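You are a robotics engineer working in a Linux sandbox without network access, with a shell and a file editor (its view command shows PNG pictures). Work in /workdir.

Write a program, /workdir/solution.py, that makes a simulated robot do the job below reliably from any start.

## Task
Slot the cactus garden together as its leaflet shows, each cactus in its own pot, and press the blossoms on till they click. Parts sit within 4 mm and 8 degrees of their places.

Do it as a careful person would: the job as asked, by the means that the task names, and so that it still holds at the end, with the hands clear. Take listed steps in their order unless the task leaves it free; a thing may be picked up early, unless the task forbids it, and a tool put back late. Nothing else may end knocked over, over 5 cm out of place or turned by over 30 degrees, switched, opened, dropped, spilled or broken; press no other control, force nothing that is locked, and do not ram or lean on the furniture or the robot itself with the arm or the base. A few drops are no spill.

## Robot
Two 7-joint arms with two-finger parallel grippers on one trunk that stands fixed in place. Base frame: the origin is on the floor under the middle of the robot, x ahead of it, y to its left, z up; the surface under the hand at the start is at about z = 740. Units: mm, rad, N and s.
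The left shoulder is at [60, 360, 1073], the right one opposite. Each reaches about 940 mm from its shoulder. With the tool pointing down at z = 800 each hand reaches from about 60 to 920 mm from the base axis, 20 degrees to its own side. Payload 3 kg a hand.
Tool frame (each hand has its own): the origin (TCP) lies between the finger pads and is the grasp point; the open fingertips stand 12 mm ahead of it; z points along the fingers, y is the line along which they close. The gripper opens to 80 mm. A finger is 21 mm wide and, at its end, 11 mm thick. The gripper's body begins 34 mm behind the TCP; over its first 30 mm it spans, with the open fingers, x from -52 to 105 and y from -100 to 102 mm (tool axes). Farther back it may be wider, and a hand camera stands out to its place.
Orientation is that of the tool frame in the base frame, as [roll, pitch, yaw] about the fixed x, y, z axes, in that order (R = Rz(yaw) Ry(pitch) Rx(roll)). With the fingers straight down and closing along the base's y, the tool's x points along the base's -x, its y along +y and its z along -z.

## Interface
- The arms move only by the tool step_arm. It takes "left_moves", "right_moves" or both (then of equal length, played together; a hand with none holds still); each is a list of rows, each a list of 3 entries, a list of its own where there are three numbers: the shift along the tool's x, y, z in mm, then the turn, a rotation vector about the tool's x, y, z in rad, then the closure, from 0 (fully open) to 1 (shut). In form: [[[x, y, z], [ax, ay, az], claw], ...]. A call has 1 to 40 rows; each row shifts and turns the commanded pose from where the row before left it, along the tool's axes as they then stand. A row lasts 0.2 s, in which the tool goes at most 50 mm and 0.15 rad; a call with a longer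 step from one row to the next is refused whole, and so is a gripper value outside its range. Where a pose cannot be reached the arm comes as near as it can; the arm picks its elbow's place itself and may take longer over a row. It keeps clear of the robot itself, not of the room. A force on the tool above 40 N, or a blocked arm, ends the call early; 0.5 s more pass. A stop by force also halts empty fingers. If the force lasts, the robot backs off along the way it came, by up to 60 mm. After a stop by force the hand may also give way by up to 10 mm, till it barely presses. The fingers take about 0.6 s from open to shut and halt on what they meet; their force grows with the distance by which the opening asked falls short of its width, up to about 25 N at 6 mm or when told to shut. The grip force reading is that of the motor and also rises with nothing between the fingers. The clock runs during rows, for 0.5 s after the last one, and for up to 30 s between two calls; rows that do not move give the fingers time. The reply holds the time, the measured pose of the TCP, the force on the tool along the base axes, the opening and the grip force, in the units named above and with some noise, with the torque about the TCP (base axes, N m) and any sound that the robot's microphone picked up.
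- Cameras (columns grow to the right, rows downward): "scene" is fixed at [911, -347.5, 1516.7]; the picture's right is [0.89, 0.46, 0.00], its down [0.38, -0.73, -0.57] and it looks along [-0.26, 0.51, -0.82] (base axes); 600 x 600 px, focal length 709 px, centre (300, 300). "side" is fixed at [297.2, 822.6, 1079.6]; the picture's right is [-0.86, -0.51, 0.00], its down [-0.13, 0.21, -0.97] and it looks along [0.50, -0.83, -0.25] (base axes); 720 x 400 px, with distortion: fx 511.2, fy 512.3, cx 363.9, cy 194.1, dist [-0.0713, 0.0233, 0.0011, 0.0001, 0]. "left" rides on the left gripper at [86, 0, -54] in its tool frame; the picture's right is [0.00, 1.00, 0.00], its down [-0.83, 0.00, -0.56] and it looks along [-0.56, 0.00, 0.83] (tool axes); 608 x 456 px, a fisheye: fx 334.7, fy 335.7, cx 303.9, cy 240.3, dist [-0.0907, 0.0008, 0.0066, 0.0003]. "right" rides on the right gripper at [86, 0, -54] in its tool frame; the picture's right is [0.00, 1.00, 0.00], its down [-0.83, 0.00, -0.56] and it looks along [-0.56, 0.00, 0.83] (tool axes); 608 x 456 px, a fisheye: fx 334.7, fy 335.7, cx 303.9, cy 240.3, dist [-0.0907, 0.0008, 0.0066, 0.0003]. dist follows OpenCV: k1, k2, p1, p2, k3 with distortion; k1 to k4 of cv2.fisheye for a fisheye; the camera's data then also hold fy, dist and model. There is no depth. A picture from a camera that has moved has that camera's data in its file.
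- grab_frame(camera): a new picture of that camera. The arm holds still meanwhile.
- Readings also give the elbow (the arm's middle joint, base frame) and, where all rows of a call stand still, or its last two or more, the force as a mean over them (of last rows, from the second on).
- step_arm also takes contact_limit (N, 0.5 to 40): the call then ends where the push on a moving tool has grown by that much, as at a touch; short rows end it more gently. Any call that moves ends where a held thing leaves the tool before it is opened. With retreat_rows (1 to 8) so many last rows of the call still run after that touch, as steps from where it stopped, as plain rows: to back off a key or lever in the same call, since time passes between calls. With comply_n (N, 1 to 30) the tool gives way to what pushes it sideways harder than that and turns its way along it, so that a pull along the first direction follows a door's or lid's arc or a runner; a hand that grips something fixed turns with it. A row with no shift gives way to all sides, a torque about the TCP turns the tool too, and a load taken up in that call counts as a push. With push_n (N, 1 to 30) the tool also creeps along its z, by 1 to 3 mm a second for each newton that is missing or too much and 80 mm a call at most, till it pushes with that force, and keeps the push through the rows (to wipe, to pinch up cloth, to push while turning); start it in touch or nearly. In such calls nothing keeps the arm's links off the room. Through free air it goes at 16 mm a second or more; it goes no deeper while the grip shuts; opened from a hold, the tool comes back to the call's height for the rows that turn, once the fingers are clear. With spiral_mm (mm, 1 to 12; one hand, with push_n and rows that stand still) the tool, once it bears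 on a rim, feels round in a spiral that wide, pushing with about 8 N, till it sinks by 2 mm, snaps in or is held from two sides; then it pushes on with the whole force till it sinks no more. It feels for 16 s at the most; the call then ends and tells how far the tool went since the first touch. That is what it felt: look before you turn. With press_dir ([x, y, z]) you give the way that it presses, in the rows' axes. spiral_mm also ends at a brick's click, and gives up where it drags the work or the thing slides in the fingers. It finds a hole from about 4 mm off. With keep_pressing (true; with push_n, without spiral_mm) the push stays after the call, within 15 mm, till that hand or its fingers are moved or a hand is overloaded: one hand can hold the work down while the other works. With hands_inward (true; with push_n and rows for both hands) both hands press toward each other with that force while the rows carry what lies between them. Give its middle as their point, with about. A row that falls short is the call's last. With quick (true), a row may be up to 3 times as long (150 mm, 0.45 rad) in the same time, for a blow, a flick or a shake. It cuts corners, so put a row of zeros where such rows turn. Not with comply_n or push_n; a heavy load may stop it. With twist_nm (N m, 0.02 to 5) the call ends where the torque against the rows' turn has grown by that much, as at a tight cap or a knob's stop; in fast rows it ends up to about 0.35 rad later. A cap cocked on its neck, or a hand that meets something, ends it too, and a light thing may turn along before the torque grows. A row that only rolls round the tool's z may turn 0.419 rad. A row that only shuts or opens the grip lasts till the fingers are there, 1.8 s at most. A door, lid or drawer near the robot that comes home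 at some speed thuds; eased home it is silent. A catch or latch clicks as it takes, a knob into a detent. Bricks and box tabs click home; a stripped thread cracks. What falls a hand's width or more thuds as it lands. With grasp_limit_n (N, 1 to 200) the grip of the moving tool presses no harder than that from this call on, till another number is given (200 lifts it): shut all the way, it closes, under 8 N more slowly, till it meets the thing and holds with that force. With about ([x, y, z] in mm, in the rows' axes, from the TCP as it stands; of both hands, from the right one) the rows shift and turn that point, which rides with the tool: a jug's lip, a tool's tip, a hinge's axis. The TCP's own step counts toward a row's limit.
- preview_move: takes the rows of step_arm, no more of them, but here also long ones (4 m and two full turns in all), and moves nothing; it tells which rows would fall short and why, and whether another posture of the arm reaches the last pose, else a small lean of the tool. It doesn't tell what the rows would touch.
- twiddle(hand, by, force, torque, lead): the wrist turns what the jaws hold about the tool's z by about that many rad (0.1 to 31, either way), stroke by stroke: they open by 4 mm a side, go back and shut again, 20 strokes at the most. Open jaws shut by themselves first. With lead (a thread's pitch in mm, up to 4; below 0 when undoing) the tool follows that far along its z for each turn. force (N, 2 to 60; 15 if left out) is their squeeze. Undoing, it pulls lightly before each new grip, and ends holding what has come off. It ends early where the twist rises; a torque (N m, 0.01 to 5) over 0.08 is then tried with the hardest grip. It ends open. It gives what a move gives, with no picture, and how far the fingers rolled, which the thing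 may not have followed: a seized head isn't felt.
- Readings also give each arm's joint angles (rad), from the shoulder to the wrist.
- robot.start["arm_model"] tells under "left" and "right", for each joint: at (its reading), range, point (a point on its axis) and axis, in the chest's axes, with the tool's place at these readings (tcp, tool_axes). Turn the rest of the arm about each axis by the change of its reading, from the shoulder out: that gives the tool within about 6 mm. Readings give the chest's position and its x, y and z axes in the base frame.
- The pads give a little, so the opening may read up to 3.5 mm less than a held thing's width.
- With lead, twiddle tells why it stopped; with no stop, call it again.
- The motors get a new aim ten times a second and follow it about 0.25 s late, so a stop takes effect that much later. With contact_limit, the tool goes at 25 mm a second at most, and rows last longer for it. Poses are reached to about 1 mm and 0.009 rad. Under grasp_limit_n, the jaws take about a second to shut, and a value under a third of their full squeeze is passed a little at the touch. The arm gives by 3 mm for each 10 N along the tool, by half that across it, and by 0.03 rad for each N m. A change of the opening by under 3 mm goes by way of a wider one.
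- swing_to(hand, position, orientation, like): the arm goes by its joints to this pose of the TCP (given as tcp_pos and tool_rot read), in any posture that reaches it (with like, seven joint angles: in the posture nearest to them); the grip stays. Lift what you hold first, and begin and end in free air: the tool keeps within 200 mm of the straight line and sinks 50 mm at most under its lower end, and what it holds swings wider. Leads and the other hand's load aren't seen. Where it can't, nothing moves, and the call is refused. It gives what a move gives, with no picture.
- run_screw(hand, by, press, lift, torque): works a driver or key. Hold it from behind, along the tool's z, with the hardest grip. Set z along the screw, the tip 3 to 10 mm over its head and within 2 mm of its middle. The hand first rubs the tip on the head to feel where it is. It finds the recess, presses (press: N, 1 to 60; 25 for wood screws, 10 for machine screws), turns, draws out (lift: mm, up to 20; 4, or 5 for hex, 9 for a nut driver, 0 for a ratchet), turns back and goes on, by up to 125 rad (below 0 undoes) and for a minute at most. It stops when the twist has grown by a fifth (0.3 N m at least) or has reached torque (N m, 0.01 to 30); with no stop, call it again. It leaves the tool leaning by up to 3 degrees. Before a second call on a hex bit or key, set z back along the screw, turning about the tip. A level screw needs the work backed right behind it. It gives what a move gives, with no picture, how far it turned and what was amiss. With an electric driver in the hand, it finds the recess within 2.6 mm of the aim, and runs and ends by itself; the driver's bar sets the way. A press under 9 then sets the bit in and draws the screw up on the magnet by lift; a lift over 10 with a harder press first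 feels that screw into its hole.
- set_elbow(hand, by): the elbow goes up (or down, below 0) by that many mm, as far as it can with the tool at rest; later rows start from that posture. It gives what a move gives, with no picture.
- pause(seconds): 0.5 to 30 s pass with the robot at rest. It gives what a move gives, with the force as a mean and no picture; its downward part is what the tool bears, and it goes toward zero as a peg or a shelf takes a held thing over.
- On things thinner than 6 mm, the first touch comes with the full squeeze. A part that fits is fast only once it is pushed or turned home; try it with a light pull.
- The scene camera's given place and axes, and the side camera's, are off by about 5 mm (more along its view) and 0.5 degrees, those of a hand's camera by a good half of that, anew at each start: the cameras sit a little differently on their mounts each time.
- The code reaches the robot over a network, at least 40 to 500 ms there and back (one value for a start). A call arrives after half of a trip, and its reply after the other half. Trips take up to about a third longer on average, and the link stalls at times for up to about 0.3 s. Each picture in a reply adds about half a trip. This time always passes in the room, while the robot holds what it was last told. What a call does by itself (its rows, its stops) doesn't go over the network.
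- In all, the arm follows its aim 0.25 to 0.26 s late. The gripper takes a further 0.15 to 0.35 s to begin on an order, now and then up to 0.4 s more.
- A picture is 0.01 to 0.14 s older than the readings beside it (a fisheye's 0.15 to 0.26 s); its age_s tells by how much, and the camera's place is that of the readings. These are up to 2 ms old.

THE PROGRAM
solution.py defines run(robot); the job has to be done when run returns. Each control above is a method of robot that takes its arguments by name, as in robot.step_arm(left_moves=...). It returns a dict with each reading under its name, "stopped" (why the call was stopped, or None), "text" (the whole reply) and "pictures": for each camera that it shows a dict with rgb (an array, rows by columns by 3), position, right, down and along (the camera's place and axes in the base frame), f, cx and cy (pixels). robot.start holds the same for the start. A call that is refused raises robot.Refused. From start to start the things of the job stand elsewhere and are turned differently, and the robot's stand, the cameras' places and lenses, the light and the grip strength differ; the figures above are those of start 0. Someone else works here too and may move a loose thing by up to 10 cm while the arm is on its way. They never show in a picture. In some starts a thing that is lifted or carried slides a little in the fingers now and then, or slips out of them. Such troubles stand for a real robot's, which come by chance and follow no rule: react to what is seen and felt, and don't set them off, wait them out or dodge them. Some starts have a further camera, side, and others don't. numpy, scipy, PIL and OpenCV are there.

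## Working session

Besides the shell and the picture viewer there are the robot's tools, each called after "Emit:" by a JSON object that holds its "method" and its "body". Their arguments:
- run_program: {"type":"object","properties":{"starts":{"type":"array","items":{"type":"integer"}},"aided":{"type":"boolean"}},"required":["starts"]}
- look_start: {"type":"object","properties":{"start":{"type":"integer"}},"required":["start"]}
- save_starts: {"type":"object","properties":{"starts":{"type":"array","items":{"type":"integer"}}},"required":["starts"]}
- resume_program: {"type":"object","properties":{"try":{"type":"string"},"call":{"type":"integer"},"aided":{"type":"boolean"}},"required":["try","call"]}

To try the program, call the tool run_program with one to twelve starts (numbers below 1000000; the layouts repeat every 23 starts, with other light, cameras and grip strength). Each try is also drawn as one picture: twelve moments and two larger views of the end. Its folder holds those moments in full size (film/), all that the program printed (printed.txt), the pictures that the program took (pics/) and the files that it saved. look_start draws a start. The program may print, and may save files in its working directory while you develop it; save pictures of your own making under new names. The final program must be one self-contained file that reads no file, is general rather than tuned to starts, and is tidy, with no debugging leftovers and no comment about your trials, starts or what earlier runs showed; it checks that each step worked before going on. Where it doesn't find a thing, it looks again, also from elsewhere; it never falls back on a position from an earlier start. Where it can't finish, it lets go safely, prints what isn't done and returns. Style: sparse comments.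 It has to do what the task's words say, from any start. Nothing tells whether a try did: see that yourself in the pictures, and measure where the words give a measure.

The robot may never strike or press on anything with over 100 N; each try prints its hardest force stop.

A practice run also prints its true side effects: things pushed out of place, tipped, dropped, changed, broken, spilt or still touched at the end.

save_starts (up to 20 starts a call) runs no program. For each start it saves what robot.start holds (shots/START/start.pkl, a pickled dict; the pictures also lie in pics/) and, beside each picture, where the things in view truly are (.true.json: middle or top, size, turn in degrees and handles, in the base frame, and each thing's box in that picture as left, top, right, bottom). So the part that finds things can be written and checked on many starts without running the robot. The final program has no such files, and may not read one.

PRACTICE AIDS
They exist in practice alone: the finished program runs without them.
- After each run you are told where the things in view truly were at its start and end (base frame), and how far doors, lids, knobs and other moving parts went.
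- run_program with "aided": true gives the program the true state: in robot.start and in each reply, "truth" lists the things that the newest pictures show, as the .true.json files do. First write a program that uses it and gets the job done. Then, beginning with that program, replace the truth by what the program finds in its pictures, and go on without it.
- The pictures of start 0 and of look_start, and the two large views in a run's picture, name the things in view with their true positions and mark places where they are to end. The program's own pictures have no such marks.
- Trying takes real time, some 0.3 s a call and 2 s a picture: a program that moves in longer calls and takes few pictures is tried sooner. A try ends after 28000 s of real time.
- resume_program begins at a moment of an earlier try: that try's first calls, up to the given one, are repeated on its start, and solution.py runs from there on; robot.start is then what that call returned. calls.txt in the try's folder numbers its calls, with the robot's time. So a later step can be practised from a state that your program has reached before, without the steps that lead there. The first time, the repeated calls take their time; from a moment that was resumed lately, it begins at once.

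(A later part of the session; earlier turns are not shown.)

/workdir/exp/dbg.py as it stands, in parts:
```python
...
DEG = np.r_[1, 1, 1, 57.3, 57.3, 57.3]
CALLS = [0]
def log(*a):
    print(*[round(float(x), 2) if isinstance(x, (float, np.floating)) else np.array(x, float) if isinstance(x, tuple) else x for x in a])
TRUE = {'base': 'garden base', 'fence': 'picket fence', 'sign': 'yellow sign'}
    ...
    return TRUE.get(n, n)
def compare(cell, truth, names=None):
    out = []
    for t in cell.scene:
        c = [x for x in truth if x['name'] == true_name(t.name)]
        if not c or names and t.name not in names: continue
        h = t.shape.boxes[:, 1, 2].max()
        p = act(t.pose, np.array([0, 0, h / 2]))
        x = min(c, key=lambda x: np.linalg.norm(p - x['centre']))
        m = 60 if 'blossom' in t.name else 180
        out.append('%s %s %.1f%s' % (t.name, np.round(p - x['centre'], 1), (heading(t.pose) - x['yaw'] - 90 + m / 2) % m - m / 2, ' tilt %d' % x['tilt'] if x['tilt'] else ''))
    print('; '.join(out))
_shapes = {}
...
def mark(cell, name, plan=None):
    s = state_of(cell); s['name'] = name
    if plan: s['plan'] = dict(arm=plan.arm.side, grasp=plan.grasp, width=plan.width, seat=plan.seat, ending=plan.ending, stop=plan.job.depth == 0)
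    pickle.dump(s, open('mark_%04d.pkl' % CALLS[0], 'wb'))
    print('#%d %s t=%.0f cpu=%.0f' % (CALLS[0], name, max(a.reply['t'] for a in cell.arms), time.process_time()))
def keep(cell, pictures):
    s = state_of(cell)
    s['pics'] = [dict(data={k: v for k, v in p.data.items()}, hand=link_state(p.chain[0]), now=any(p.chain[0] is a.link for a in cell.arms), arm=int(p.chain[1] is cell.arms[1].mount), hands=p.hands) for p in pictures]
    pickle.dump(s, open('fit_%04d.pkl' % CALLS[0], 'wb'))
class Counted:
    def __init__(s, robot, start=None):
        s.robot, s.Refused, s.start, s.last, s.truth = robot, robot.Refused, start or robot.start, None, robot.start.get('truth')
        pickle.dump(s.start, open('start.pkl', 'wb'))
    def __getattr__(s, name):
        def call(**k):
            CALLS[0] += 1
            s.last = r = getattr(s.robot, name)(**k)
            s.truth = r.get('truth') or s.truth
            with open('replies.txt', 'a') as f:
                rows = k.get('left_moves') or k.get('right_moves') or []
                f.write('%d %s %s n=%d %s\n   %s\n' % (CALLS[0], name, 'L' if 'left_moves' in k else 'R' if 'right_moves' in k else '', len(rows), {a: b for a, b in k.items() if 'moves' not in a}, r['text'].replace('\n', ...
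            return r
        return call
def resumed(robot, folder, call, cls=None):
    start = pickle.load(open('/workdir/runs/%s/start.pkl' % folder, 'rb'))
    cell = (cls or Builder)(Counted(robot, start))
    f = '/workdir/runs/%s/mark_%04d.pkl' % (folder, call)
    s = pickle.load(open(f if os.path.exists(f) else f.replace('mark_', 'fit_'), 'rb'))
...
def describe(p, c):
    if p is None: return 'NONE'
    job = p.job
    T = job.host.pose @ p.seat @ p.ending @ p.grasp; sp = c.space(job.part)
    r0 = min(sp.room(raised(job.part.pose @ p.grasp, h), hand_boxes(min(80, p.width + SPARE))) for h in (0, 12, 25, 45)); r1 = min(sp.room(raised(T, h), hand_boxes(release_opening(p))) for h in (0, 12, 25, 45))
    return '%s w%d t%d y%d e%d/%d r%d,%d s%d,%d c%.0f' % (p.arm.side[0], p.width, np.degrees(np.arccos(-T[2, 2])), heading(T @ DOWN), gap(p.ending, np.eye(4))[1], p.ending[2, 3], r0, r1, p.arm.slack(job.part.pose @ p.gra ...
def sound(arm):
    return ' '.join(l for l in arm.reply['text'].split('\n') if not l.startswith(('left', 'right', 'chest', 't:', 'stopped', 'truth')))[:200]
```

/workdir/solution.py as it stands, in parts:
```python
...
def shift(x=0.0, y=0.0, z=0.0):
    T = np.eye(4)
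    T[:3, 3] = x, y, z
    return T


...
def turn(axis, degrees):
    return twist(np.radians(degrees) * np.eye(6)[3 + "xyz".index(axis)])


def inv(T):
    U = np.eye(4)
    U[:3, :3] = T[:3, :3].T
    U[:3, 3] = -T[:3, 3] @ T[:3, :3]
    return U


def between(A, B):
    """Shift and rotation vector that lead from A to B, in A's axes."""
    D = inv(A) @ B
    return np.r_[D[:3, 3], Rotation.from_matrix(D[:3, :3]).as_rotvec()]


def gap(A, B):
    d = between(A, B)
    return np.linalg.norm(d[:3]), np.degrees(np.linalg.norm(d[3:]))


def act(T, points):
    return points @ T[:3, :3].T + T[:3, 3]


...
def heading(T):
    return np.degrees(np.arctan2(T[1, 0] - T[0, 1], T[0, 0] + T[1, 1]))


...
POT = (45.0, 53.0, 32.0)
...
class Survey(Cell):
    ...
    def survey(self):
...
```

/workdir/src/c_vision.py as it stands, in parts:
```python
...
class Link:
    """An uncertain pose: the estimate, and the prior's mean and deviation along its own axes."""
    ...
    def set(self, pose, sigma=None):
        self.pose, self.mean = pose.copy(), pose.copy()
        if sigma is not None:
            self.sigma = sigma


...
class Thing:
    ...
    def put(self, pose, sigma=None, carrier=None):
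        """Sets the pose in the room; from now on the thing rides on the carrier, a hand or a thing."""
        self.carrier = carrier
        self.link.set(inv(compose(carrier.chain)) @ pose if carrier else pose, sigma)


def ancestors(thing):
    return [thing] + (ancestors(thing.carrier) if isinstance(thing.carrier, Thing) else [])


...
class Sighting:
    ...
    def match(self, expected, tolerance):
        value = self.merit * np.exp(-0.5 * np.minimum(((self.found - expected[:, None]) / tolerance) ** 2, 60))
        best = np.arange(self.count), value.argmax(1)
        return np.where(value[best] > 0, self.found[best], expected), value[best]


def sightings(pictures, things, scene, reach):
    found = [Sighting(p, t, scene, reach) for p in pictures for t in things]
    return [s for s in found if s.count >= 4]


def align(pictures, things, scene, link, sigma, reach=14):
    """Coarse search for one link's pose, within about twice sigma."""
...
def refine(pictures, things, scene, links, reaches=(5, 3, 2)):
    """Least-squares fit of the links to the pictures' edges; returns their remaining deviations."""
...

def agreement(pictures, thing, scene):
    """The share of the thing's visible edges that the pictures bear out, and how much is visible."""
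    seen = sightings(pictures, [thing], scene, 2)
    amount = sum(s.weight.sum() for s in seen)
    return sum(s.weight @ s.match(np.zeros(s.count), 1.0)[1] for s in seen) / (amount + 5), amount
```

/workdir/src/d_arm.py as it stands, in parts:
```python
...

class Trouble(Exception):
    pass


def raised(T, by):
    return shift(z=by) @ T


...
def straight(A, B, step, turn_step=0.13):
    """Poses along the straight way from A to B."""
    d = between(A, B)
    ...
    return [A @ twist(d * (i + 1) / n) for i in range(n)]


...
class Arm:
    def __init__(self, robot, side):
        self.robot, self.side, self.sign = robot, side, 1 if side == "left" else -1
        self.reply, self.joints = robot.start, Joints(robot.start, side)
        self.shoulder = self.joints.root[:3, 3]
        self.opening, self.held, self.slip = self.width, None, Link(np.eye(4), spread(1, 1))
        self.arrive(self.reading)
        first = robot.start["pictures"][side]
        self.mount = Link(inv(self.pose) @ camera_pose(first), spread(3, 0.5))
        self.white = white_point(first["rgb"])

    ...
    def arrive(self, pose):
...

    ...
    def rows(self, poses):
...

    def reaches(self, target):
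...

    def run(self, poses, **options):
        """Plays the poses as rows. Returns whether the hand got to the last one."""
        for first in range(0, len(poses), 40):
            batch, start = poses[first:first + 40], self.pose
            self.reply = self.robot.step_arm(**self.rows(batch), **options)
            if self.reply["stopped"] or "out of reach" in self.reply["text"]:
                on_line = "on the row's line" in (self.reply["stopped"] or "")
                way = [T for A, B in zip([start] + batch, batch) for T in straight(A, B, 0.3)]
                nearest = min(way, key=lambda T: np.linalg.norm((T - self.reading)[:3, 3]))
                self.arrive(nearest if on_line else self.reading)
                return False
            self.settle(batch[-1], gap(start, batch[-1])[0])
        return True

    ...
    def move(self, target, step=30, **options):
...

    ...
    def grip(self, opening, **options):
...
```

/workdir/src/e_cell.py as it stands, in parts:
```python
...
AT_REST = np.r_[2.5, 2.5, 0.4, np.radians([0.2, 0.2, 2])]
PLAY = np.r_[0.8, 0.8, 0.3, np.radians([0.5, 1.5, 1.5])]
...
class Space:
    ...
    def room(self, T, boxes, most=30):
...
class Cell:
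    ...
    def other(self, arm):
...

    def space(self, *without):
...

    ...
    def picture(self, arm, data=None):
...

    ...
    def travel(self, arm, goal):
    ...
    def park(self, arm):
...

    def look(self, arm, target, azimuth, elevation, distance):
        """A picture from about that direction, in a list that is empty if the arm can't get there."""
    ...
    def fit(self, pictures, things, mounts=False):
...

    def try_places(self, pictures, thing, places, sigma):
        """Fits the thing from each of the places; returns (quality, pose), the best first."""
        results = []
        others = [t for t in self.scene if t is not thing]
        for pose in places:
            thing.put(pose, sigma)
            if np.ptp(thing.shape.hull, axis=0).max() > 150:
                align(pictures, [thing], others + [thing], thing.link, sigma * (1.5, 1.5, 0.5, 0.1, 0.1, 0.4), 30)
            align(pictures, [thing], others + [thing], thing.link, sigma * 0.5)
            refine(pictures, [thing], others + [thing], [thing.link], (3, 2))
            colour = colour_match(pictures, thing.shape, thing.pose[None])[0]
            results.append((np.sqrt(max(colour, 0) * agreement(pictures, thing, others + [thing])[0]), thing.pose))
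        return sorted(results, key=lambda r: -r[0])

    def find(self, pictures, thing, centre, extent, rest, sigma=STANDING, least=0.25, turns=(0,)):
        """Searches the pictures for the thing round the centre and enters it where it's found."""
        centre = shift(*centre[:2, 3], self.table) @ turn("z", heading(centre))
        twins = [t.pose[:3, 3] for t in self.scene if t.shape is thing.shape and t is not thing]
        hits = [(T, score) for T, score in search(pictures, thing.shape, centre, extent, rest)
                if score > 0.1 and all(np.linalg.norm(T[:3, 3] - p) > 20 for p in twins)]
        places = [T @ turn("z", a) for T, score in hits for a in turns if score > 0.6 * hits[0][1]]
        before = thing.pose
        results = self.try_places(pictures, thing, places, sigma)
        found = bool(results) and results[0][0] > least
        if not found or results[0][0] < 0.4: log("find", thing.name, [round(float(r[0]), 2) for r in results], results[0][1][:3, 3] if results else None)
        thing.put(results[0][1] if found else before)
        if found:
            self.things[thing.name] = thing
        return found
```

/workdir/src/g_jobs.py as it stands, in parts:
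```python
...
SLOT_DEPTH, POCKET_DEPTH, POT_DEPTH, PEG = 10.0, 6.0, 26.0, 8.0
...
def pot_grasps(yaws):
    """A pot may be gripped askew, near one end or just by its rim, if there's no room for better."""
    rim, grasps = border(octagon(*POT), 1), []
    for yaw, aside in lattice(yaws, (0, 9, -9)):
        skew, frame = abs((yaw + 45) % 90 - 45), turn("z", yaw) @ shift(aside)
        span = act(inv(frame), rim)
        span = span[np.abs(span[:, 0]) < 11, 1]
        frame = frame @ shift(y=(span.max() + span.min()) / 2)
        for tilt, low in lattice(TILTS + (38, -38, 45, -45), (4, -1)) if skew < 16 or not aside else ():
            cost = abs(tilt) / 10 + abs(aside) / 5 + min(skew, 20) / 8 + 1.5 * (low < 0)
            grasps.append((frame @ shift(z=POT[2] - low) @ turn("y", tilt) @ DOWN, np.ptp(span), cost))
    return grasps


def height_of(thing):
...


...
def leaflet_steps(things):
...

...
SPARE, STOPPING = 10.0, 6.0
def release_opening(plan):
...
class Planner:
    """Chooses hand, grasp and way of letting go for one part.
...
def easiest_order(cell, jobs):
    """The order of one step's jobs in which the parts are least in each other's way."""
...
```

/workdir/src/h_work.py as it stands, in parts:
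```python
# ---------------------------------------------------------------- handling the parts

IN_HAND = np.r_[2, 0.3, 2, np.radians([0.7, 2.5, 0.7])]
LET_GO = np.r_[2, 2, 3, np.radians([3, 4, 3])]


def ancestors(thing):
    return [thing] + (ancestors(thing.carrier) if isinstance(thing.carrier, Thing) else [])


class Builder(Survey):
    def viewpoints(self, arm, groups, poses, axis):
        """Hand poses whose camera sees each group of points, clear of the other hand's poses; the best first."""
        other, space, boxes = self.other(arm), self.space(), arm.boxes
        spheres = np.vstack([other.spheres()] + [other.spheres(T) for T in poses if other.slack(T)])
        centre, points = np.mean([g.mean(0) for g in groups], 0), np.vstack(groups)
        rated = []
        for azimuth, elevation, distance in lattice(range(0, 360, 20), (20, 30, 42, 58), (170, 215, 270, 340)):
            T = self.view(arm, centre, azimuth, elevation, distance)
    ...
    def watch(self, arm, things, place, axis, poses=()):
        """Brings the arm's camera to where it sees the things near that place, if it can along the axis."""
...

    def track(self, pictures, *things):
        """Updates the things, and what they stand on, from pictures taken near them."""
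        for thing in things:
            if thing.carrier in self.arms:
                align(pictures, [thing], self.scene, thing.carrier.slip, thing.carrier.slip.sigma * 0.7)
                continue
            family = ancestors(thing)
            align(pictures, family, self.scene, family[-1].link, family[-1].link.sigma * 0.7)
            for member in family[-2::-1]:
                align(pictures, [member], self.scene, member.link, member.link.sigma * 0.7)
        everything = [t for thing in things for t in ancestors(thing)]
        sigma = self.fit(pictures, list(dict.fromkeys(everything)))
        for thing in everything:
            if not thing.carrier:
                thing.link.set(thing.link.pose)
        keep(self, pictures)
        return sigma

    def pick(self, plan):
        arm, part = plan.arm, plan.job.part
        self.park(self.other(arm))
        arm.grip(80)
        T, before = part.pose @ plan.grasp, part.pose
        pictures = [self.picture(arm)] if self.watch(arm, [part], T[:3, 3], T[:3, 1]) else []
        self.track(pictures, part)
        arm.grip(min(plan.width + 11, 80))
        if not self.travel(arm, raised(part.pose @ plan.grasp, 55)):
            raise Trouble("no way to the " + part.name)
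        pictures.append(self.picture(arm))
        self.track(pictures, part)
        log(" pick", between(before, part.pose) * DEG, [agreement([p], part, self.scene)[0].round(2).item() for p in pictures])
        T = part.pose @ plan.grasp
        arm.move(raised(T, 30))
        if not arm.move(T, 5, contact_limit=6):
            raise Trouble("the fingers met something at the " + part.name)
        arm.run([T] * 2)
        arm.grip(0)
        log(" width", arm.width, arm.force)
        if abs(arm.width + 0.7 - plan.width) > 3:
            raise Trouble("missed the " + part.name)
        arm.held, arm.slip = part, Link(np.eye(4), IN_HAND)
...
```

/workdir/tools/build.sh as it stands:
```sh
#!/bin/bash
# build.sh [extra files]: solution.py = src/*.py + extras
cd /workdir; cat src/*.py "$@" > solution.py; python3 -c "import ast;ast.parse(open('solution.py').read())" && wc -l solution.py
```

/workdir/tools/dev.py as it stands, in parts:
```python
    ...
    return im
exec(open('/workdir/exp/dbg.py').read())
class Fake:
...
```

```bash
cd /workdir; python3 - <<'E'
s=open('src/g_jobs.py').read()
s=s.replace("if skew < 16 or not aside else ():","if skew < 23 or not aside else ():")
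open('src/g_jobs.py','w').write(s)
s=open('src/c_vision.py').read()
s=s.replace('''def agreement(pictures, thing, scene):
    """The share of the thing's visible edges that the pictures bear out, and how much is visible."""
    seen = sightings(pictures, [thing], scene, 2)
    amount = sum(s.weight.sum() for s in seen)
    return sum(s.weight @ s.match(np.zeros(s.count), 1.0)[1] for s in seen) / (amount + 5), amount
''','''def agreement(pictures, things, scene):
    """The share of the things' visible edges that the pictures bear out."""
    seen = sightings(pictures, things, scene, 2)
    return sum(s.weight @ s.match(np.zeros(s.count), 1.0)[1] for s in seen) / (sum(s.weight.sum() for s in seen) + 5)


def line_up(pictures, things, scene, link, wide):
    """Fits the link near its prior and, if that fits clearly better, up to about twice wide from there."""
    pose, mean, results = link.pose, link.mean, []
    for far in (False, True):
        link.pose, link.mean = pose, mean
        if far:
            align(pictures, things, scene, link, wide, 30)
            link.set(link.pose)
        align(pictures, things, scene, link, link.sigma * 0.7)
        refine(pictures, things, scene, [link], (4, 2))
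        results.append((agreement(pictures, things, scene) - 0.04 * far, link.pose, link.mean))
    if results[1][0] > results[0][0]: log("  wide", things[0].name, results[0][0], results[1][0] + 0.04, between(pose, results[1][1]) * DEG)
    _, link.pose, link.mean = max(results, key=lambda r: r[0])
''')
open('src/c_vision.py','w').write(s)
s=open('src/e_cell.py').read()
s=s.replace("agreement(pictures, thing, others + [thing])[0])","agreement(pictures, [thing], others + [thing]))")
s=s.replace('''        before = thing.pose
        results''','''        before, carrier, spread_before = thing.pose, thing.carrier, thing.link.sigma
        results''')
s=s.replace('''        thing.put(results[0][1] if found else before)
        if found:
            self.things[thing.name] = thing
''','''        if found:
            thing.put(results[0][1])
            self.things[thing.name] = thing
        else:
            thing.put(before, spread_before, carrier)
''')
open('src/e_cell.py','w').write(s)
s=open('src/d_arm.py').read()
s=s.replace('''            self.reply = self.robot.step_arm(**self.rows(batch), **options)
''','''            self.reply = self.robot.step_arm(**self.rows(batch), **options)
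            self.clicked |= "snap" in self.reply["text"] or "click" in self.reply["text"]
''')
s=s.replace("        self.arrive(self.reading)\n        first =","        self.clicked = False\n        self.arrive(self.reading)\n        first =")
open('src/d_arm.py','w').write(s)
s=open('src/h_work.py').read()
a=s.index('class Builder'); b=s.index('    def track')
body=s[a:b]
open('src/h_work.py','w').write('''# ---------------------------------------------------------------- handling the parts

FLAT_HELD = np.r_[2, 0.3, 2, np.radians([0.7, 2.5, 0.7])]
BULK_HELD = np.r_[2, 0.8, 2, np.radians([1.5, 2.5, 1.5])]
SLID = np.r_[5, 0.5, 5, np.radians([1.5, 8, 1.5])]
NUDGED = np.r_[6, 6, 0.5, np.radians([0.3, 0.3, 4])]
ASKEW = np.r_[3, 3, 4, np.radians([5, 6, 4])]
BORNE_OUT = 0.2


'''+body+'''    def track(self, pictures, *things):
        """Updates the things, and what they stand on, from pictures taken near them."""
        for thing in things:
            if thing.carrier in self.arms:
                line_up(pictures, [thing], self.scene, thing.carrier.slip, SLID)
                continue
            family = ancestors(thing)
            line_up(pictures, family, self.scene, family[-1].link, NUDGED)
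            for member in family[-2::-1]:
                line_up(pictures, [member], self.scene, member.link, ASKEW if member is thing else member.link.sigma)
        everything = list(dict.fromkeys(t for thing in things for t in ancestors(thing)))
        self.fit(pictures, everything)
        for thing in everything:
            if not thing.carrier:
                thing.link.set(thing.link.pose)
        keep(self, pictures)

    def confirm(self, pictures, *things):
        """Tracks the things; raises Trouble, after a search, if one of them isn't where it was thought to be."""
        family = [t for thing in things for t in ancestors(thing)]
        before = [(t.link.pose, t.link.mean) for t in family]
        self.track(pictures, *things)
        shares = [agreement(pictures, [thing], self.scene) for thing in things]
        log("  agree", np.array(shares))
        for thing, share in zip(things, shares):
            if share < BORNE_OUT:
                for t, (pose, mean) in zip(family, before):
                    t.link.pose, t.link.mean = pose, mean
                if thing.carrier in self.arms:
                    raise Trouble("the %s is not as it was in the hand" % thing.name)
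                self.look_for(thing)
                raise Trouble("the %s was not where it had been" % thing.name)

    def overview(self, place):
        """Pictures from a few sides, by the hands that are free."""
        pictures = []
        for arm in sorted(self.arms, key=lambda a: np.linalg.norm(a.shoulder - place)):
            if not arm.held and len(pictures) < 3:
                self.park(self.other(arm))
                for azimuth, elevation in ((-60, 55), (0, 70), (45, 50)):
                    pictures += self.look(arm, place, heading(self.things["base"].pose) + azimuth * arm.sign, elevation, 320)
        return pictures

    def look_for(self, thing):
        """Searches round its last place for the thing, and first for what it stood on."""
        pictures = self.overview(thing.pose[:3, 3])
        for member in ancestors(thing)[::-1]:
            before, carrier = member.pose, member.carrier
            line_up(pictures, [member], self.scene, member.link, NUDGED)
            log("  look for", member.name, agreement(pictures, [member], self.scene))
            if agreement(pictures, [member], self.scene) > 0.3:
                continue
            member.put(before, carrier=carrier)
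            turns = (0, 90) if member.name.endswith("pot") else (0, 30) if member.name.startswith("blossom") else (0,)
            heights = {0, round(before[2, 3] - self.table)} if carrier else {0}
            if not any(self.find(pictures, member, before, (140, 140), shift(z=z), turns=turns) for z in heights):
                keep(self, pictures)
                raise Lost("the %s is not to be found" % member.name)
            flipped = abs(heading(inv(before) @ member.pose)) > 90
            member.put(member.pose @ turn("z", 180 * flipped), AT_REST)
            log("  found", member.name, between(before, member.pose) * DEG)
        self.track(pictures, thing)

    def pick(self, plan):
        arm, part = plan.arm, plan.job.part
        self.park(self.other(arm))
        arm.grip(80)
        T, before = part.pose @ plan.grasp, part.pose
        pictures = [self.picture(arm)] if self.watch(arm, [part], T[:3, 3], T[:3, 1]) else []
        if pictures:
            self.confirm(pictures, part)
        arm.grip(min(plan.width + SPARE, 80))
        if not self.travel(arm, raised(part.pose @ plan.grasp, 55)):
            raise Trouble("no way to the " + part.name)
        latest = self.picture(arm)
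        self.confirm([latest], part)
        self.track(pictures + [latest], part)
        log(" pick", between(before, part.pose) * DEG, [agreement([p], [part], self.scene).round(2).item() for p in pictures + [latest]])
        T = part.pose @ plan.grasp
        if not (arm.move(raised(T, 30), 15) and arm.move(T, 5, contact_limit=6)):
            log(" short by", (arm.reading - T)[:3, 3], sound(arm))
            raise Trouble("the fingers met something at the " + part.name)
        arm.run([T] * 2)
        arm.grip(0)
        log(" width", arm.width, plan.width, arm.force)
        least = POT[0] if part.name.endswith("pot") else plan.width
        if not least - 3.7 < arm.width < plan.width + 2.5:
            arm.grip(min(plan.width + SPARE, 80))
            raise Trouble("missed the " + part.name)
        arm.held, arm.slip = part, Link(np.eye(4), BULK_HELD if part.shape.mask is None else FLAT_HELD)
        part.put(arm.pose @ inv(plan.grasp), carrier=arm)
        if not arm.move(shift(*part.pose[:3, 2] * 25) @ arm.pose, 5, contact_limit=10):
            raise Trouble("the %s did not come free" % part.name)
        arm.move(raised(arm.pose, 25), 20)
        if part.name.endswith("pot"):
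            places, before = [part.pose @ turn("z", a) for a in range(-48, 49, 12)], part.pose
            results = self.try_places([self.picture(arm)], part, places, np.r_[5, 5, 2, np.radians([2, 2, 6])])
            part.put(results[0][1], carrier=arm)
            log(" in hand", arm.width, between(before, part.pose) * DEG, np.array([r[0] for r in results[:5]]))

    def aim(self, plan, height, lead=None):
        """The hand's pose that holds the part so high over its seat."""
        job, attitude = plan.job, plan.ending if lead is None else lead
        return job.host.pose @ plan.seat @ shift(z=height) @ attitude @ inv(job.part.pose) @ plan.arm.pose

    def place(self, plan):
        job, arm, observer = plan.job, plan.arm, self.other(plan.arm)
        entry = job.depth - plan.ending[2, 3] * (plan.ending[2, 2] == 1)
        if not self.travel(arm, self.aim(plan, entry + 20)):
            self.park(observer)
            if not self.travel(arm, self.aim(plan, entry + 20)):
                raise Trouble("no way to the place of the " + job.part.name)
        place = act(job.host.pose @ plan.seat, job.depth * Z)
        poses = [raised(arm.pose, h) for h in (60, -entry / 2, -entry - 20)]
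        watching = self.watch(observer, [job.part, job.host], place, arm.pose[:3, 1], poses)
        for height in (entry + 5, entry + 3):
            pictures = [self.picture(a) for a in [arm] + [observer] * watching]
            self.confirm(pictures, job.part, job.host)
            log(" slip", between(np.eye(4), arm.slip.pose) * DEG, "off", between(job.host.pose @ plan.seat, job.part.pose) * DEG, watching)
            if not arm.move(self.aim(plan, height, job.lead), 10):
                raise Trouble("the %s hand can't line up the %s" % (arm.side, job.part.name))
        mark(self, "hover " + job.part.name, plan)
        if not arm.reaches(self.aim(plan, 0)):
            log(" observer away")
            self.park(observer)
        if not self.insert(plan):
            arm.move(self.aim(plan, entry + 10, job.lead), 10)
            raise Trouble("the %s won't go in" % job.part.name)
        self.release(plan)

    def insert(self, plan):
        """Lowers the part; where it meets an edge on the way, it tries a little to each side."""
        job, arm = plan.job, plan.arm
        axes, start, arm.clicked = (job.host.pose @ plan.seat)[:3, :3], arm.pose, False
        ends = [self.aim(plan, 1, job.lead)] * (job.lead is not None) + [self.aim(plan, -3)]
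        for offset in job.offsets if job.depth else job.offsets[:1]:
            sunk = max(0, (start - arm.pose)[:3, 3] @ axes[:, 2] - 2.5)
            above = shift(*axes @ (offset - sunk * Z)) @ start
            way = [shift(*axes[:, 2] * 2.5) @ arm.pose, above, above] if offset.any() else [start]
            for T in ends:
                way += straight(way[-1], shift(*axes @ offset) @ T, 1.2 if job.depth < 30 else 2.5, 0.004)
            arm.run(way, contact_limit=4)
            self.check_hold(arm)
            left = (arm.reading - ends[-1])[:3, 3] @ axes[:, 2] - 3
            log(" insert", offset[:2], left, bool(arm.reply["stopped"]), sound(arm))
            if job.clicks and not arm.clicked and left < PEG - 2:
                arm.move(shift(*axes @ (offset - 4 * Z)) @ ends[-1], 1.2, contact_limit=14)
                log(" press", (arm.reading - ends[-1])[:3, 3] @ axes[:, 2] - 3, sound(arm))
            if arm.clicked if job.clicks else left < 2.5:
                return True
        return False

    def release(self, plan):
        job, arm = plan.job, plan.arm
        arm.held = None
        arm.grip(release_opening(plan))
        job.part.put(job.host.pose @ plan.seat, PLAY if job.depth else AT_REST, job.host)
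        arm.move(raised(arm.pose, 50), 10)
        pictures = [self.picture(a) for a in self.arms]
        self.confirm(pictures, job.part)
        log(" placed", between(job.host.pose @ plan.seat, job.part.pose) * DEG)

    def check_hold(self, arm):
        """Raises Trouble if the hand has lost its part."""
        if arm.held and arm.width < 2:
            part, arm.held = arm.held, None
            part.put(part.pose)
            mark(self, "dropped " + part.name)
            keep(self, self.overview(part.pose[:3, 3] * (1, 1, 0) + self.table * Z))
            raise Lost("the %s has slipped out of the hand" % part.name)

    def recover(self):
        """After a mishap: the hands rise clear of the things."""
        for arm in self.arms:
            if arm.held:
                arm.grip(0)
            if self.space().room(arm.pose, arm.boxes) < 15:
                arm.move(raised(arm.pose, 50), 10, contact_limit=15)
            self.check_hold(arm)

    def seated(self, job):
        part = job.part
        if part.carrier is not job.host:
            return False
        middle = shift(z=height_of(part) / 2)
        gaps = [gap(job.seat @ turn("z", angle) @ middle, part.link.pose @ middle) for angle in job.turns]
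        return any(mm < 3.2 and degrees < 6.5 for mm, degrees in gaps)

    def attempt(self, job, later=None):
        """Carries the part one stage on. With later, only a stop on the way is made, if one is needed."""
        plan = Planner(self, job, later).plan()
        log(job.part.name, describe(plan, self))
        if later and (not plan or plan.job is job):
            return True
        if plan and job.part.carrier not in self.arms:
            self.pick(plan)
            plan = Planner(self, job, later).plan()
            log("  then", describe(plan, self))
        if not plan:
            raise Lost("there's no room for the hand to handle the " + job.part.name)
        self.place(plan)
        return bool(later) or self.seated(job)

    def install(self, job, later=None):
        for _ in range(7):
            try:
                if self.attempt(job, later and later()):
                    return
            except Lost:
                raise
            except Trouble as trouble:
                print("Trying again:", trouble)
                mark(self, "trouble")
                self.recover()
        raise Lost("too many tries with the " + job.part.name)

    def build(self):
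        steps = leaflet_steps(self.things)
        fence = steps[0][0]

        def fenced():
            moved = Thing("fence", fence.part.shape, fence.host.pose @ fence.seat)
            return [moved] + [t for t in self.scene if t is not fence.part and t.carrier is not fence.host]

        for job in steps[1]:
            self.install(job, fenced)
        for jobs in steps:
            for job in easiest_order(self, jobs):
                self.install(job)
                compare(self, self.robot.truth, [job.part.name, 'base'])
                mark(self, job.part.name + ' done')
        for arm in self.arms:
            self.park(arm)
''')
s=open('src/d_arm.py').read()
s=s.replace('''class Trouble(Exception):
    pass
''','''class Trouble(Exception):
    """Something went wrong that another attempt may mend."""


class Lost(Trouble):
    """Something went wrong for good."""
''')
open('src/d_arm.py','w').write(s)
s=open('exp/dbg.py').read()
s=s.replace('''            s.truth = r.get('truth') or s.truth
''','''            s.truth = r.get('truth') or s.truth
            for t in r.get('truth') or []:
                key = t['name']
                if key == 'pink blossom': continue
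                old = s.seen.get(key)
                if old is None or np.linalg.norm(np.array(old['centre']) - t['centre']) > 3 or abs(old['tilt'] - t['tilt']) > 5:
                    s.seen[key] = t
                    with open('moves.txt', 'a') as f: f.write('%d %s %s yaw %s tilt %s%s\\n' % (CALLS[0], key, t['centre'], t['yaw'], t['tilt'], '' if old else ' FIRST'))
''').replace("        pickle.dump(s.start,","        s.seen = {}\n        pickle.dump(s.start,")
s=s.replace("def compare(cell, truth, names=None):\n","def compare(cell, truth, names=None):\n    if not truth: return\n")
s=s.replace("    T = job.host.pose @ p.seat @ p.ending @ p.grasp; sp","    T = job.host.pose @ p.seat @ p.ending @ p.grasp; sp")
s=s.replace("def log(*a):\n    print(*","def log(*a):\n    with open('log.txt', 'a') as f: print(file=f, *")
s=s.replace("    print('; '.join(out))","    log('; '.join(out))").replace("    print('#%d %s t=","    log('#%d %s t=")
open('exp/dbg.py','w').write(s)
E
cat > exp/e6.py <<'E'
def run(robot):
    import resource
    c = Builder(Counted(robot))
    try:
        keep(c, c.survey())
        compare(c, robot.start.get('truth'))
        mark(c, 'surveyed')
        c.build()
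        print('ALL DONE')
    except Exception as e:
        log(traceback.format_exc()); print('FAILED', repr(e)[:200])
    print('calls', CALLS[0], 'rss', resource.getrusage(0).ru_maxrss // 1000, 'cpu', round(time.process_time()))
E
sed -i 's/^                print("Trying again:", trouble)/                print("Trying again:", trouble); log("TROUBLE", trouble)/' src/h_work.py
tools/build.sh exp/dbg.py exp/e6.py; python3 -m pyflakes solution.py 2>&1 | head
```

```text
1671 solution.py
python3.13: No module named pyflakes
```

```bash
cd /workdir; sed -i 's/        if later and (not plan or plan.job is job):/        if later and job.part.carrier not in self.arms and (not plan or plan.job is job):/' src/h_work.py; tools/build.sh exp/dbg.py exp/e6.py
```

```text
1671 solution.py
```

Emit:
{"method": "run_program", "body": {"starts": [1,2,5,10,12,20], "aided": true}}

```text
start 1: the program ran to its end; ended at 44 s after 30 calls; force stops 0; side effects: none; picture: runs/019_start1/film.png
truly, at the start (base frame, mm): garden base middle [705.0, 35.0, 748.0], turned -90.0 degrees; picket fence middle [598.0, 62.0, 780.0], turned -84.0 degrees; yellow sign middle [629.0, 265.0, 768.0], turned -94.0 degrees; blue pot middle [805.0, -41.0, 756.0], turned -88.0 degrees; broad round cactus half middle [679.0, 262.0, 789.0], turned -94.0 degrees; pegged round cactus half middle [702.0, -157.0, 793.0], turned 5.0 degrees; orange pot middle [808.0, 134.0, 756.0], turned -97.0 degrees; broad tall cactus half middle [809.0, 253.0, 801.0], turned -94.0 degrees; pegged tall cactus half middle [710.0, -238.0, 806.0], turned 5.0 degrees; cream pot middle [812.0, 35.0, 756.0], turned -90.0 degrees; broad paddle cactus half middle [744.0, 257.0, 793.0], turned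 -94.0 degrees; pegged paddle cactus half middle [706.0, -198.0, 796.0], turned 5.0 degrees; pink blossom middle [628.0, -165.0, 769.0], turned 5.0 degrees; pink blossom middle [635.0, -245.0, 769.0], turned 5.0 degrees; pink blossom middle [595.0, -208.0, 769.0], turned 5.0 degrees; slotted block middle [719.0, 259.0, 751.0], turned -94.0 degrees
truly, at the end (base frame, mm): garden base middle [705.0, 35.0, 748.0], turned -90.0 degrees; picket fence middle [598.0, 62.0, 780.0], turned -84.0 degrees; yellow sign middle [629.0, 265.0, 768.0], turned -94.0 degrees; blue pot middle [805.0, -41.0, 756.0], turned -88.0 degrees; broad round cactus half middle [679.0, 262.0, 789.0], turned -94.0 degrees; pegged round cactus half middle [702.0, -157.0, 793.0], turned 5.0 degrees; orange pot middle [808.0, 134.0, 756.0], turned -97.0 degrees; broad tall cactus half middle [809.0, 253.0, 801.0], turned -94.0 degrees; pegged tall cactus half middle [710.0, -238.0, 806.0], turned 5.0 degrees; cream pot middle [812.0, 35.0, 756.0], turned -90.0 degrees; broad paddle cactus half middle [744.0, 257.0, 793.0], turned -94.0 degrees; pegged paddle cactus half middle [706.0, -198.0, 796.0], turned 5.0 degrees; pink blossom middle [628.0, -165.0, 769.0], turned 5.0 degrees; pink blossom middle [635.0, -245.0, 769.0], turned 5.0 degrees; pink blossom middle [595.0, -208.0, 769.0], turned 5.0 degrees; fence block middle [598.0, 62.0, 748.0], turned -84.0 degrees
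FAILED KeyError('fence')
calls 30 rss 527 cpu 19

start 2: the program ran to its end; ended at 207 s after 110 calls; force stops 0; side effects: none; picture: runs/019_start2/film.png
truly, at the start (base frame, mm): garden base middle [705.0, 2.0, 748.0], turned -90.0 degrees; picket fence middle [601.0, -32.0, 780.0], turned -88.0 degrees; yellow sign middle [608.0, 225.0, 768.0], turned -97.0 degrees; blue pot middle [810.0, -146.0, 756.0], turned -94.0 degrees; broad round cactus half middle [658.0, 219.0, 789.0], turned -97.0 degrees; pegged round cactus half middle [776.0, -210.0, 793.0], turned 1.0 degrees; orange pot middle [808.0, 69.0, 756.0], turned -73.0 degrees; broad tall cactus half middle [787.0, 205.0, 801.0], turned -97.0 degrees; pegged tall cactus half middle [777.0, -292.0, 806.0], turned 1.0 degrees; cream pot middle [803.0, -19.0, 756.0], turned 92.0 degrees; broad paddle cactus half middle [722.0, 212.0, 793.0], turned -97.0 degrees; pegged paddle cactus half middle [777.0, -252.0, 796.0], turned 1.0 degrees; pink blossom middle [701.0, -213.0, 769.0], turned 1.0 degrees; pink blossom middle [702.0, -293.0, 769.0], turned 1.0 degrees; pink blossom middle [665.0, -254.0, 769.0], turned 1.0 degrees; slotted block middle [698.0, 215.0, 751.0], turned -97.0 degrees
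truly, at the end (base frame, mm): garden base middle [705.0, 2.0, 748.0], turned -90.0 degrees; picket fence middle [601.0, -32.0, 780.0], turned -88.0 degrees; yellow sign middle [608.0, 225.0, 768.0], turned -97.0 degrees; blue pot middle [810.0, -146.0, 756.0], turned -94.0 degrees; broad round cactus half middle [658.0, 219.0, 789.0], turned -97.0 degrees; pegged round cactus half middle [775.0, -210.0, 793.0], turned 1.0 degrees; orange pot middle [808.0, 69.0, 756.0], turned -73.0 degrees; broad tall cactus half middle [787.0, 205.0, 801.0], turned -97.0 degrees; pegged tall cactus half middle [777.0, -292.0, 806.0], turned 1.0 degrees; cream pot middle [803.0, -19.0, 756.0], turned 92.0 degrees; broad paddle cactus half middle [722.0, 212.0, 793.0], turned -97.0 degrees; pegged paddle cactus half middle [777.0, -252.0, 796.0], turned 1.0 degrees; pink blossom middle [701.0, -213.0, 769.0], turned 1.0 degrees; pink blossom middle [702.0, -293.0, 769.0], turned 1.0 degrees; pink blossom middle [665.0, -254.0, 769.0], turned 1.0 degrees; slotted block middle [727.0, -253.0, 753.0], turned -89.0 degrees
Trying again: the fingers met something at the blue pot
Trying again: the fingers met something at the blue pot
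Trying again: the fingers met something at the blue pot
Trying again: the fingers met something at the blue pot
Trying again: the fingers met something at the blue pot
Trying again: the fingers met something at the blue pot
Trying again: the fingers met something at the blue pot
FAILED Lost('too many tries with the blue pot')
calls 110 rss 546 cpu 43

start 5: the program ran to its end; ended at 205 s after 104 calls; force stops 0; side effects: none; picture: runs/019_start5/film.png
truly, at the start (base frame, mm): garden base middle [705.0, 35.0, 748.0], turned -90.0 degrees; picket fence middle [604.0, -35.0, 780.0], turned -89.0 degrees; yellow sign middle [597.0, 288.0, 768.0], turned -89.0 degrees; blue pot middle [801.0, -59.0, 756.0], turned -90.0 degrees; broad round cactus half middle [646.0, 289.0, 789.0], turned -89.0 degrees; pegged round cactus half middle [777.0, -144.0, 793.0], turned 6.0 degrees; orange pot middle [888.0, 299.0, 756.0], turned -139.0 degrees; broad tall cactus half middle [776.0, 291.0, 801.0], turned -89.0 degrees; pegged tall cactus half middle [785.0, -225.0, 806.0], turned 6.0 degrees; cream pot middle [812.0, 35.0, 756.0], turned -90.0 degrees; broad paddle cactus half middle [711.0, 290.0, 793.0], turned -89.0 degrees; pegged paddle cactus half middle [781.0, -186.0, 796.0], turned 6.0 degrees; pink blossom middle [702.0, -154.0, 769.0], turned 6.0 degrees; pink blossom middle [710.0, -233.0, 769.0], turned 6.0 degrees; pink blossom middle [669.0, -197.0, 769.0], turned 6.0 degrees; slotted block middle [687.0, 290.0, 751.0], turned -89.0 degrees
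truly, at the end (base frame, mm): garden base middle [705.0, 35.0, 748.0], turned -90.0 degrees; picket fence middle [604.0, -35.0, 780.0], turned -89.0 degrees; yellow sign middle [597.0, 288.0, 768.0], turned -89.0 degrees; blue pot middle [801.0, -59.0, 756.0], turned -90.0 degrees; broad round cactus half middle [646.0, 289.0, 789.0], turned -89.0 degrees; pegged round cactus half middle [775.0, -145.0, 793.0], turned 6.0 degrees; orange pot middle [888.0, 299.0, 756.0], turned -139.0 degrees; broad tall cactus half middle [776.0, 291.0, 801.0], turned -89.0 degrees; pegged tall cactus half middle [784.0, -229.0, 806.0], turned 6.0 degrees; cream pot middle [812.0, 35.0, 756.0], turned -90.0 degrees; broad paddle cactus half middle [711.0, 290.0, 793.0], turned -89.0 degrees; pegged paddle cactus half middle [780.0, -187.0, 796.0], turned 6.0 degrees; pink blossom middle [702.0, -154.0, 769.0], turned 6.0 degrees; pink blossom middle [709.0, -234.0, 769.0], turned 6.0 degrees; pink blossom middle [669.0, -198.0, 769.0], turned 6.0 degrees; cactus garden leaflet middle [943.0, 35.0, 873.0], turned -90.0 degrees
Trying again: the fingers met something at the blue pot
Trying again: the fingers met something at the blue pot
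Trying again: the fingers met something at the blue pot
Trying again: the fingers met something at the blue pot
Trying again: the fingers met something at the blue pot
Trying again: the fingers met something at the blue pot
Trying again: the fingers met something at the blue pot
FAILED Lost('too many tries with the blue pot')
calls 104 rss 541 cpu 41

start 10: the program ran to its end; ended at 430 s after 257 calls; force stops 0; side effects: none; picture: runs/019_start10/film.png
truly, at the start (base frame, mm): garden base middle [580.0, -219.0, 748.0], turned -45.0 degrees; picket fence middle [484.0, -264.0, 780.0], turned -46.0 degrees; yellow sign middle [352.0, -132.0, 768.0], turned -36.0 degrees; blue pot middle [844.0, -319.0, 756.0], turned 144.0 degrees; broad round cactus half middle [381.0, -92.0, 789.0], turned -36.0 degrees; pegged round cactus half middle [718.0, -318.0, 793.0], turned 45.0 degrees; orange pot middle [530.0, 103.0, 756.0], turned -126.0 degrees; broad tall cactus half middle [458.0, 14.0, 801.0], turned -36.0 degrees; pegged tall cactus half middle [775.0, -375.0, 806.0], turned 45.0 degrees; cream pot middle [608.0, -115.0, 756.0], turned -44.0 degrees; broad paddle cactus half middle [420.0, -39.0, 793.0], turned -36.0 degrees; pegged paddle cactus half middle [747.0, -347.0, 796.0], turned 45.0 degrees; pink blossom middle [666.0, -372.0, 769.0], turned 45.0 degrees; pink blossom middle [723.0, -428.0, 769.0], turned 45.0 degrees; pink blossom middle [668.0, -426.0, 769.0], turned 45.0 degrees; fence block middle [484.0, -264.0, 748.0], turned -46.0 degrees
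truly, at the end (base frame, mm): garden base middle [580.0, -220.0, 748.0], turned -45.0 degrees; picket fence middle [611.0, -189.0, 780.0], turned -45.0 degrees; yellow sign middle [352.0, -132.0, 768.0], turned -36.0 degrees; blue pot middle [517.0, -158.0, 766.0], turned -46.0 degrees; broad round cactus half middle [381.0, -92.0, 789.0], turned -36.0 degrees; pegged round cactus half middle [718.0, -318.0, 793.0], turned 45.0 degrees; orange pot middle [530.0, 103.0, 756.0], turned -126.0 degrees; broad tall cactus half middle [458.0, 14.0, 801.0], turned -36.0 degrees; pegged tall cactus half middle [775.0, -375.0, 806.0], turned 45.0 degrees; cream pot middle [641.0, -282.0, 766.0], turned 135.0 degrees; broad paddle cactus half middle [420.0, -39.0, 793.0], turned -36.0 degrees; pegged paddle cactus half middle [747.0, -348.0, 796.0], turned 45.0 degrees; pink blossom middle [666.0, -372.0, 769.0], turned 45.0 degrees; pink blossom middle [723.0, -428.0, 769.0], turned 45.0 degrees; pink blossom middle [668.0, -426.0, 769.0], turned 45.0 degrees; slotted block middle [405.0, -59.0, 751.0], turned -36.0 degrees
Trying again: the fingers met something at the blue pot
Trying again: no way to the orange pot
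Trying again: no way to the orange pot
Trying again: no way to the orange pot
Trying again: no way to the orange pot
Trying again: no way to the orange pot
Trying again: no way to the orange pot
Trying again: no way to the orange pot
FAILED Lost('too many tries with the orange pot')
calls 257 rss 509 cpu 51

start 12: the program ran to its end; ended at 786 s after 477 calls; force stops 0; side effects: none; picture: runs/019_start12/film.png
truly, at the start (base frame, mm): garden base middle [705.0, 35.0, 748.0], turned -90.0 degrees; picket fence middle [608.0, 35.0, 780.0], turned -90.0 degrees; yellow sign middle [583.0, 284.0, 768.0], turned -87.0 degrees; blue pot middle [802.0, -110.0, 756.0], turned -89.0 degrees; broad round cactus half middle [633.0, 286.0, 789.0], turned -87.0 degrees; pegged round cactus half middle [703.0, -145.0, 793.0], turned -1.0 degrees; orange pot middle [807.0, 130.0, 756.0], turned -96.0 degrees; broad tall cactus half middle [763.0, 294.0, 801.0], turned -87.0 degrees; pegged tall cactus half middle [701.0, -226.0, 806.0], turned -1.0 degrees; cream pot middle [812.0, 35.0, 756.0], turned -90.0 degrees; broad paddle cactus half middle [698.0, 290.0, 793.0], turned -87.0 degrees; pegged paddle cactus half middle [702.0, -187.0, 796.0], turned -1.0 degrees; pink blossom middle [628.0, -145.0, 769.0], turned -1.0 degrees; pink blossom middle [626.0, -225.0, 769.0], turned -1.0 degrees; pink blossom middle [590.0, -184.0, 769.0], turned -1.0 degrees; slotted block middle [652.0, -186.0, 753.0], turned -91.0 degrees
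truly, at the end (base frame, mm): garden base middle [704.0, 36.0, 748.0], turned -90.0 degrees; picket fence middle [748.0, 37.0, 780.0], turned -90.0 degrees; yellow sign middle [659.0, 36.0, 762.0], turned 90.0 degrees; blue pot middle [703.0, 124.0, 766.0], turned -90.0 degrees; broad round cactus half middle [703.0, 123.0, 801.0], turned -90.0 degrees; pegged round cactus half middle [702.0, 124.0, 805.0], turned -180.0 degrees; orange pot middle [703.0, 36.0, 766.0], turned -90.0 degrees; broad tall cactus half middle [703.0, 36.0, 813.0], turned -90.0 degrees; pegged tall cactus half middle [703.0, 36.0, 818.0], turned -180.0 degrees; cream pot middle [703.0, -52.0, 766.0], turned -90.0 degrees; broad paddle cactus half middle [703.0, -53.0, 805.0], turned -90.0 degrees; pegged paddle cactus half middle [703.0, -53.0, 808.0], turned -180.0 degrees; pink blossom middle [703.0, -53.0, 859.0], turned 0.0 degrees; pink blossom middle [702.0, 123.0, 853.0], turned -60.0 degrees; pink blossom middle [703.0, 36.0, 879.0], turned 1.0 degrees; steel roller middle [655.0, -410.0, 761.0], turned -90.0 degrees
Trying again: the orange pot was not where it had been
Trying again: the fingers met something at the orange pot
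ALL DONE
calls 477 rss 544 cpu 91

start 20: the program ran to its end; ended at 334 s after 164 calls; force stops 0; side effects: none; picture: runs/019_start20/film.png
truly, at the start (base frame, mm): garden base middle [707.0, 11.0, 748.0], turned -90.0 degrees; picket fence middle [600.0, -2.0, 780.0], turned -92.0 degrees; yellow sign middle [617.0, 211.0, 768.0], turned -84.0 degrees; blue pot middle [809.0, -124.0, 756.0], turned -88.0 degrees; broad round cactus half middle [666.0, 216.0, 789.0], turned -84.0 degrees; pegged round cactus half middle [705.0, -199.0, 793.0], turned 0.0 degrees; orange pot middle [882.0, 237.0, 756.0], turned 175.0 degrees; broad tall cactus half middle [795.0, 228.0, 801.0], turned -84.0 degrees; pegged tall cactus half middle [706.0, -281.0, 806.0], turned 0.0 degrees; cream pot middle [808.0, -46.0, 756.0], turned -97.0 degrees; broad paddle cactus half middle [731.0, 222.0, 793.0], turned -84.0 degrees; pegged paddle cactus half middle [706.0, -241.0, 796.0], turned 0.0 degrees; pink blossom middle [630.0, -202.0, 769.0], turned 0.0 degrees; pink blossom middle [631.0, -282.0, 769.0], turned 0.0 degrees; pink blossom middle [594.0, -242.0, 769.0], turned 0.0 degrees; slotted block middle [656.0, -241.0, 753.0], turned -90.0 degrees
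truly, at the end (base frame, mm): garden base middle [707.0, 11.0, 748.0], turned -90.0 degrees; picket fence middle [751.0, 11.0, 780.0], turned -90.0 degrees; yellow sign middle [618.0, 210.0, 768.0], turned -84.0 degrees; blue pot middle [706.0, 98.0, 766.0], turned -90.0 degrees; broad round cactus half middle [668.0, 216.0, 789.0], turned -84.0 degrees; pegged round cactus half middle [705.0, -199.0, 793.0], turned 0.0 degrees; orange pot middle [960.0, 226.0, 756.0], turned 173.0 degrees; broad tall cactus half middle [796.0, 229.0, 801.0], turned -84.0 degrees; pegged tall cactus half middle [706.0, -281.0, 806.0], turned 0.0 degrees; cream pot middle [707.0, -77.0, 766.0], turned -90.0 degrees; broad paddle cactus half middle [732.0, 224.0, 793.0], turned -84.0 degrees; pegged paddle cactus half middle [706.0, -241.0, 796.0], turned 0.0 degrees; pink blossom middle [630.0, -202.0, 769.0], turned 0.0 degrees; pink blossom middle [631.0, -282.0, 769.0], turned 0.0 degrees; pink blossom middle [594.0, -242.0, 769.0], turned 0.0 degrees; slotted block middle [707.0, 220.0, 751.0], turned -84.0 degrees
Trying again: the orange pot was not where it had been
Trying again: the fingers met something at the cream pot
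Trying again: the blue pot won't go in
FAILED Lost("there's no room for the hand to handle the orange pot")
calls 164 rss 542 cpu 40
```

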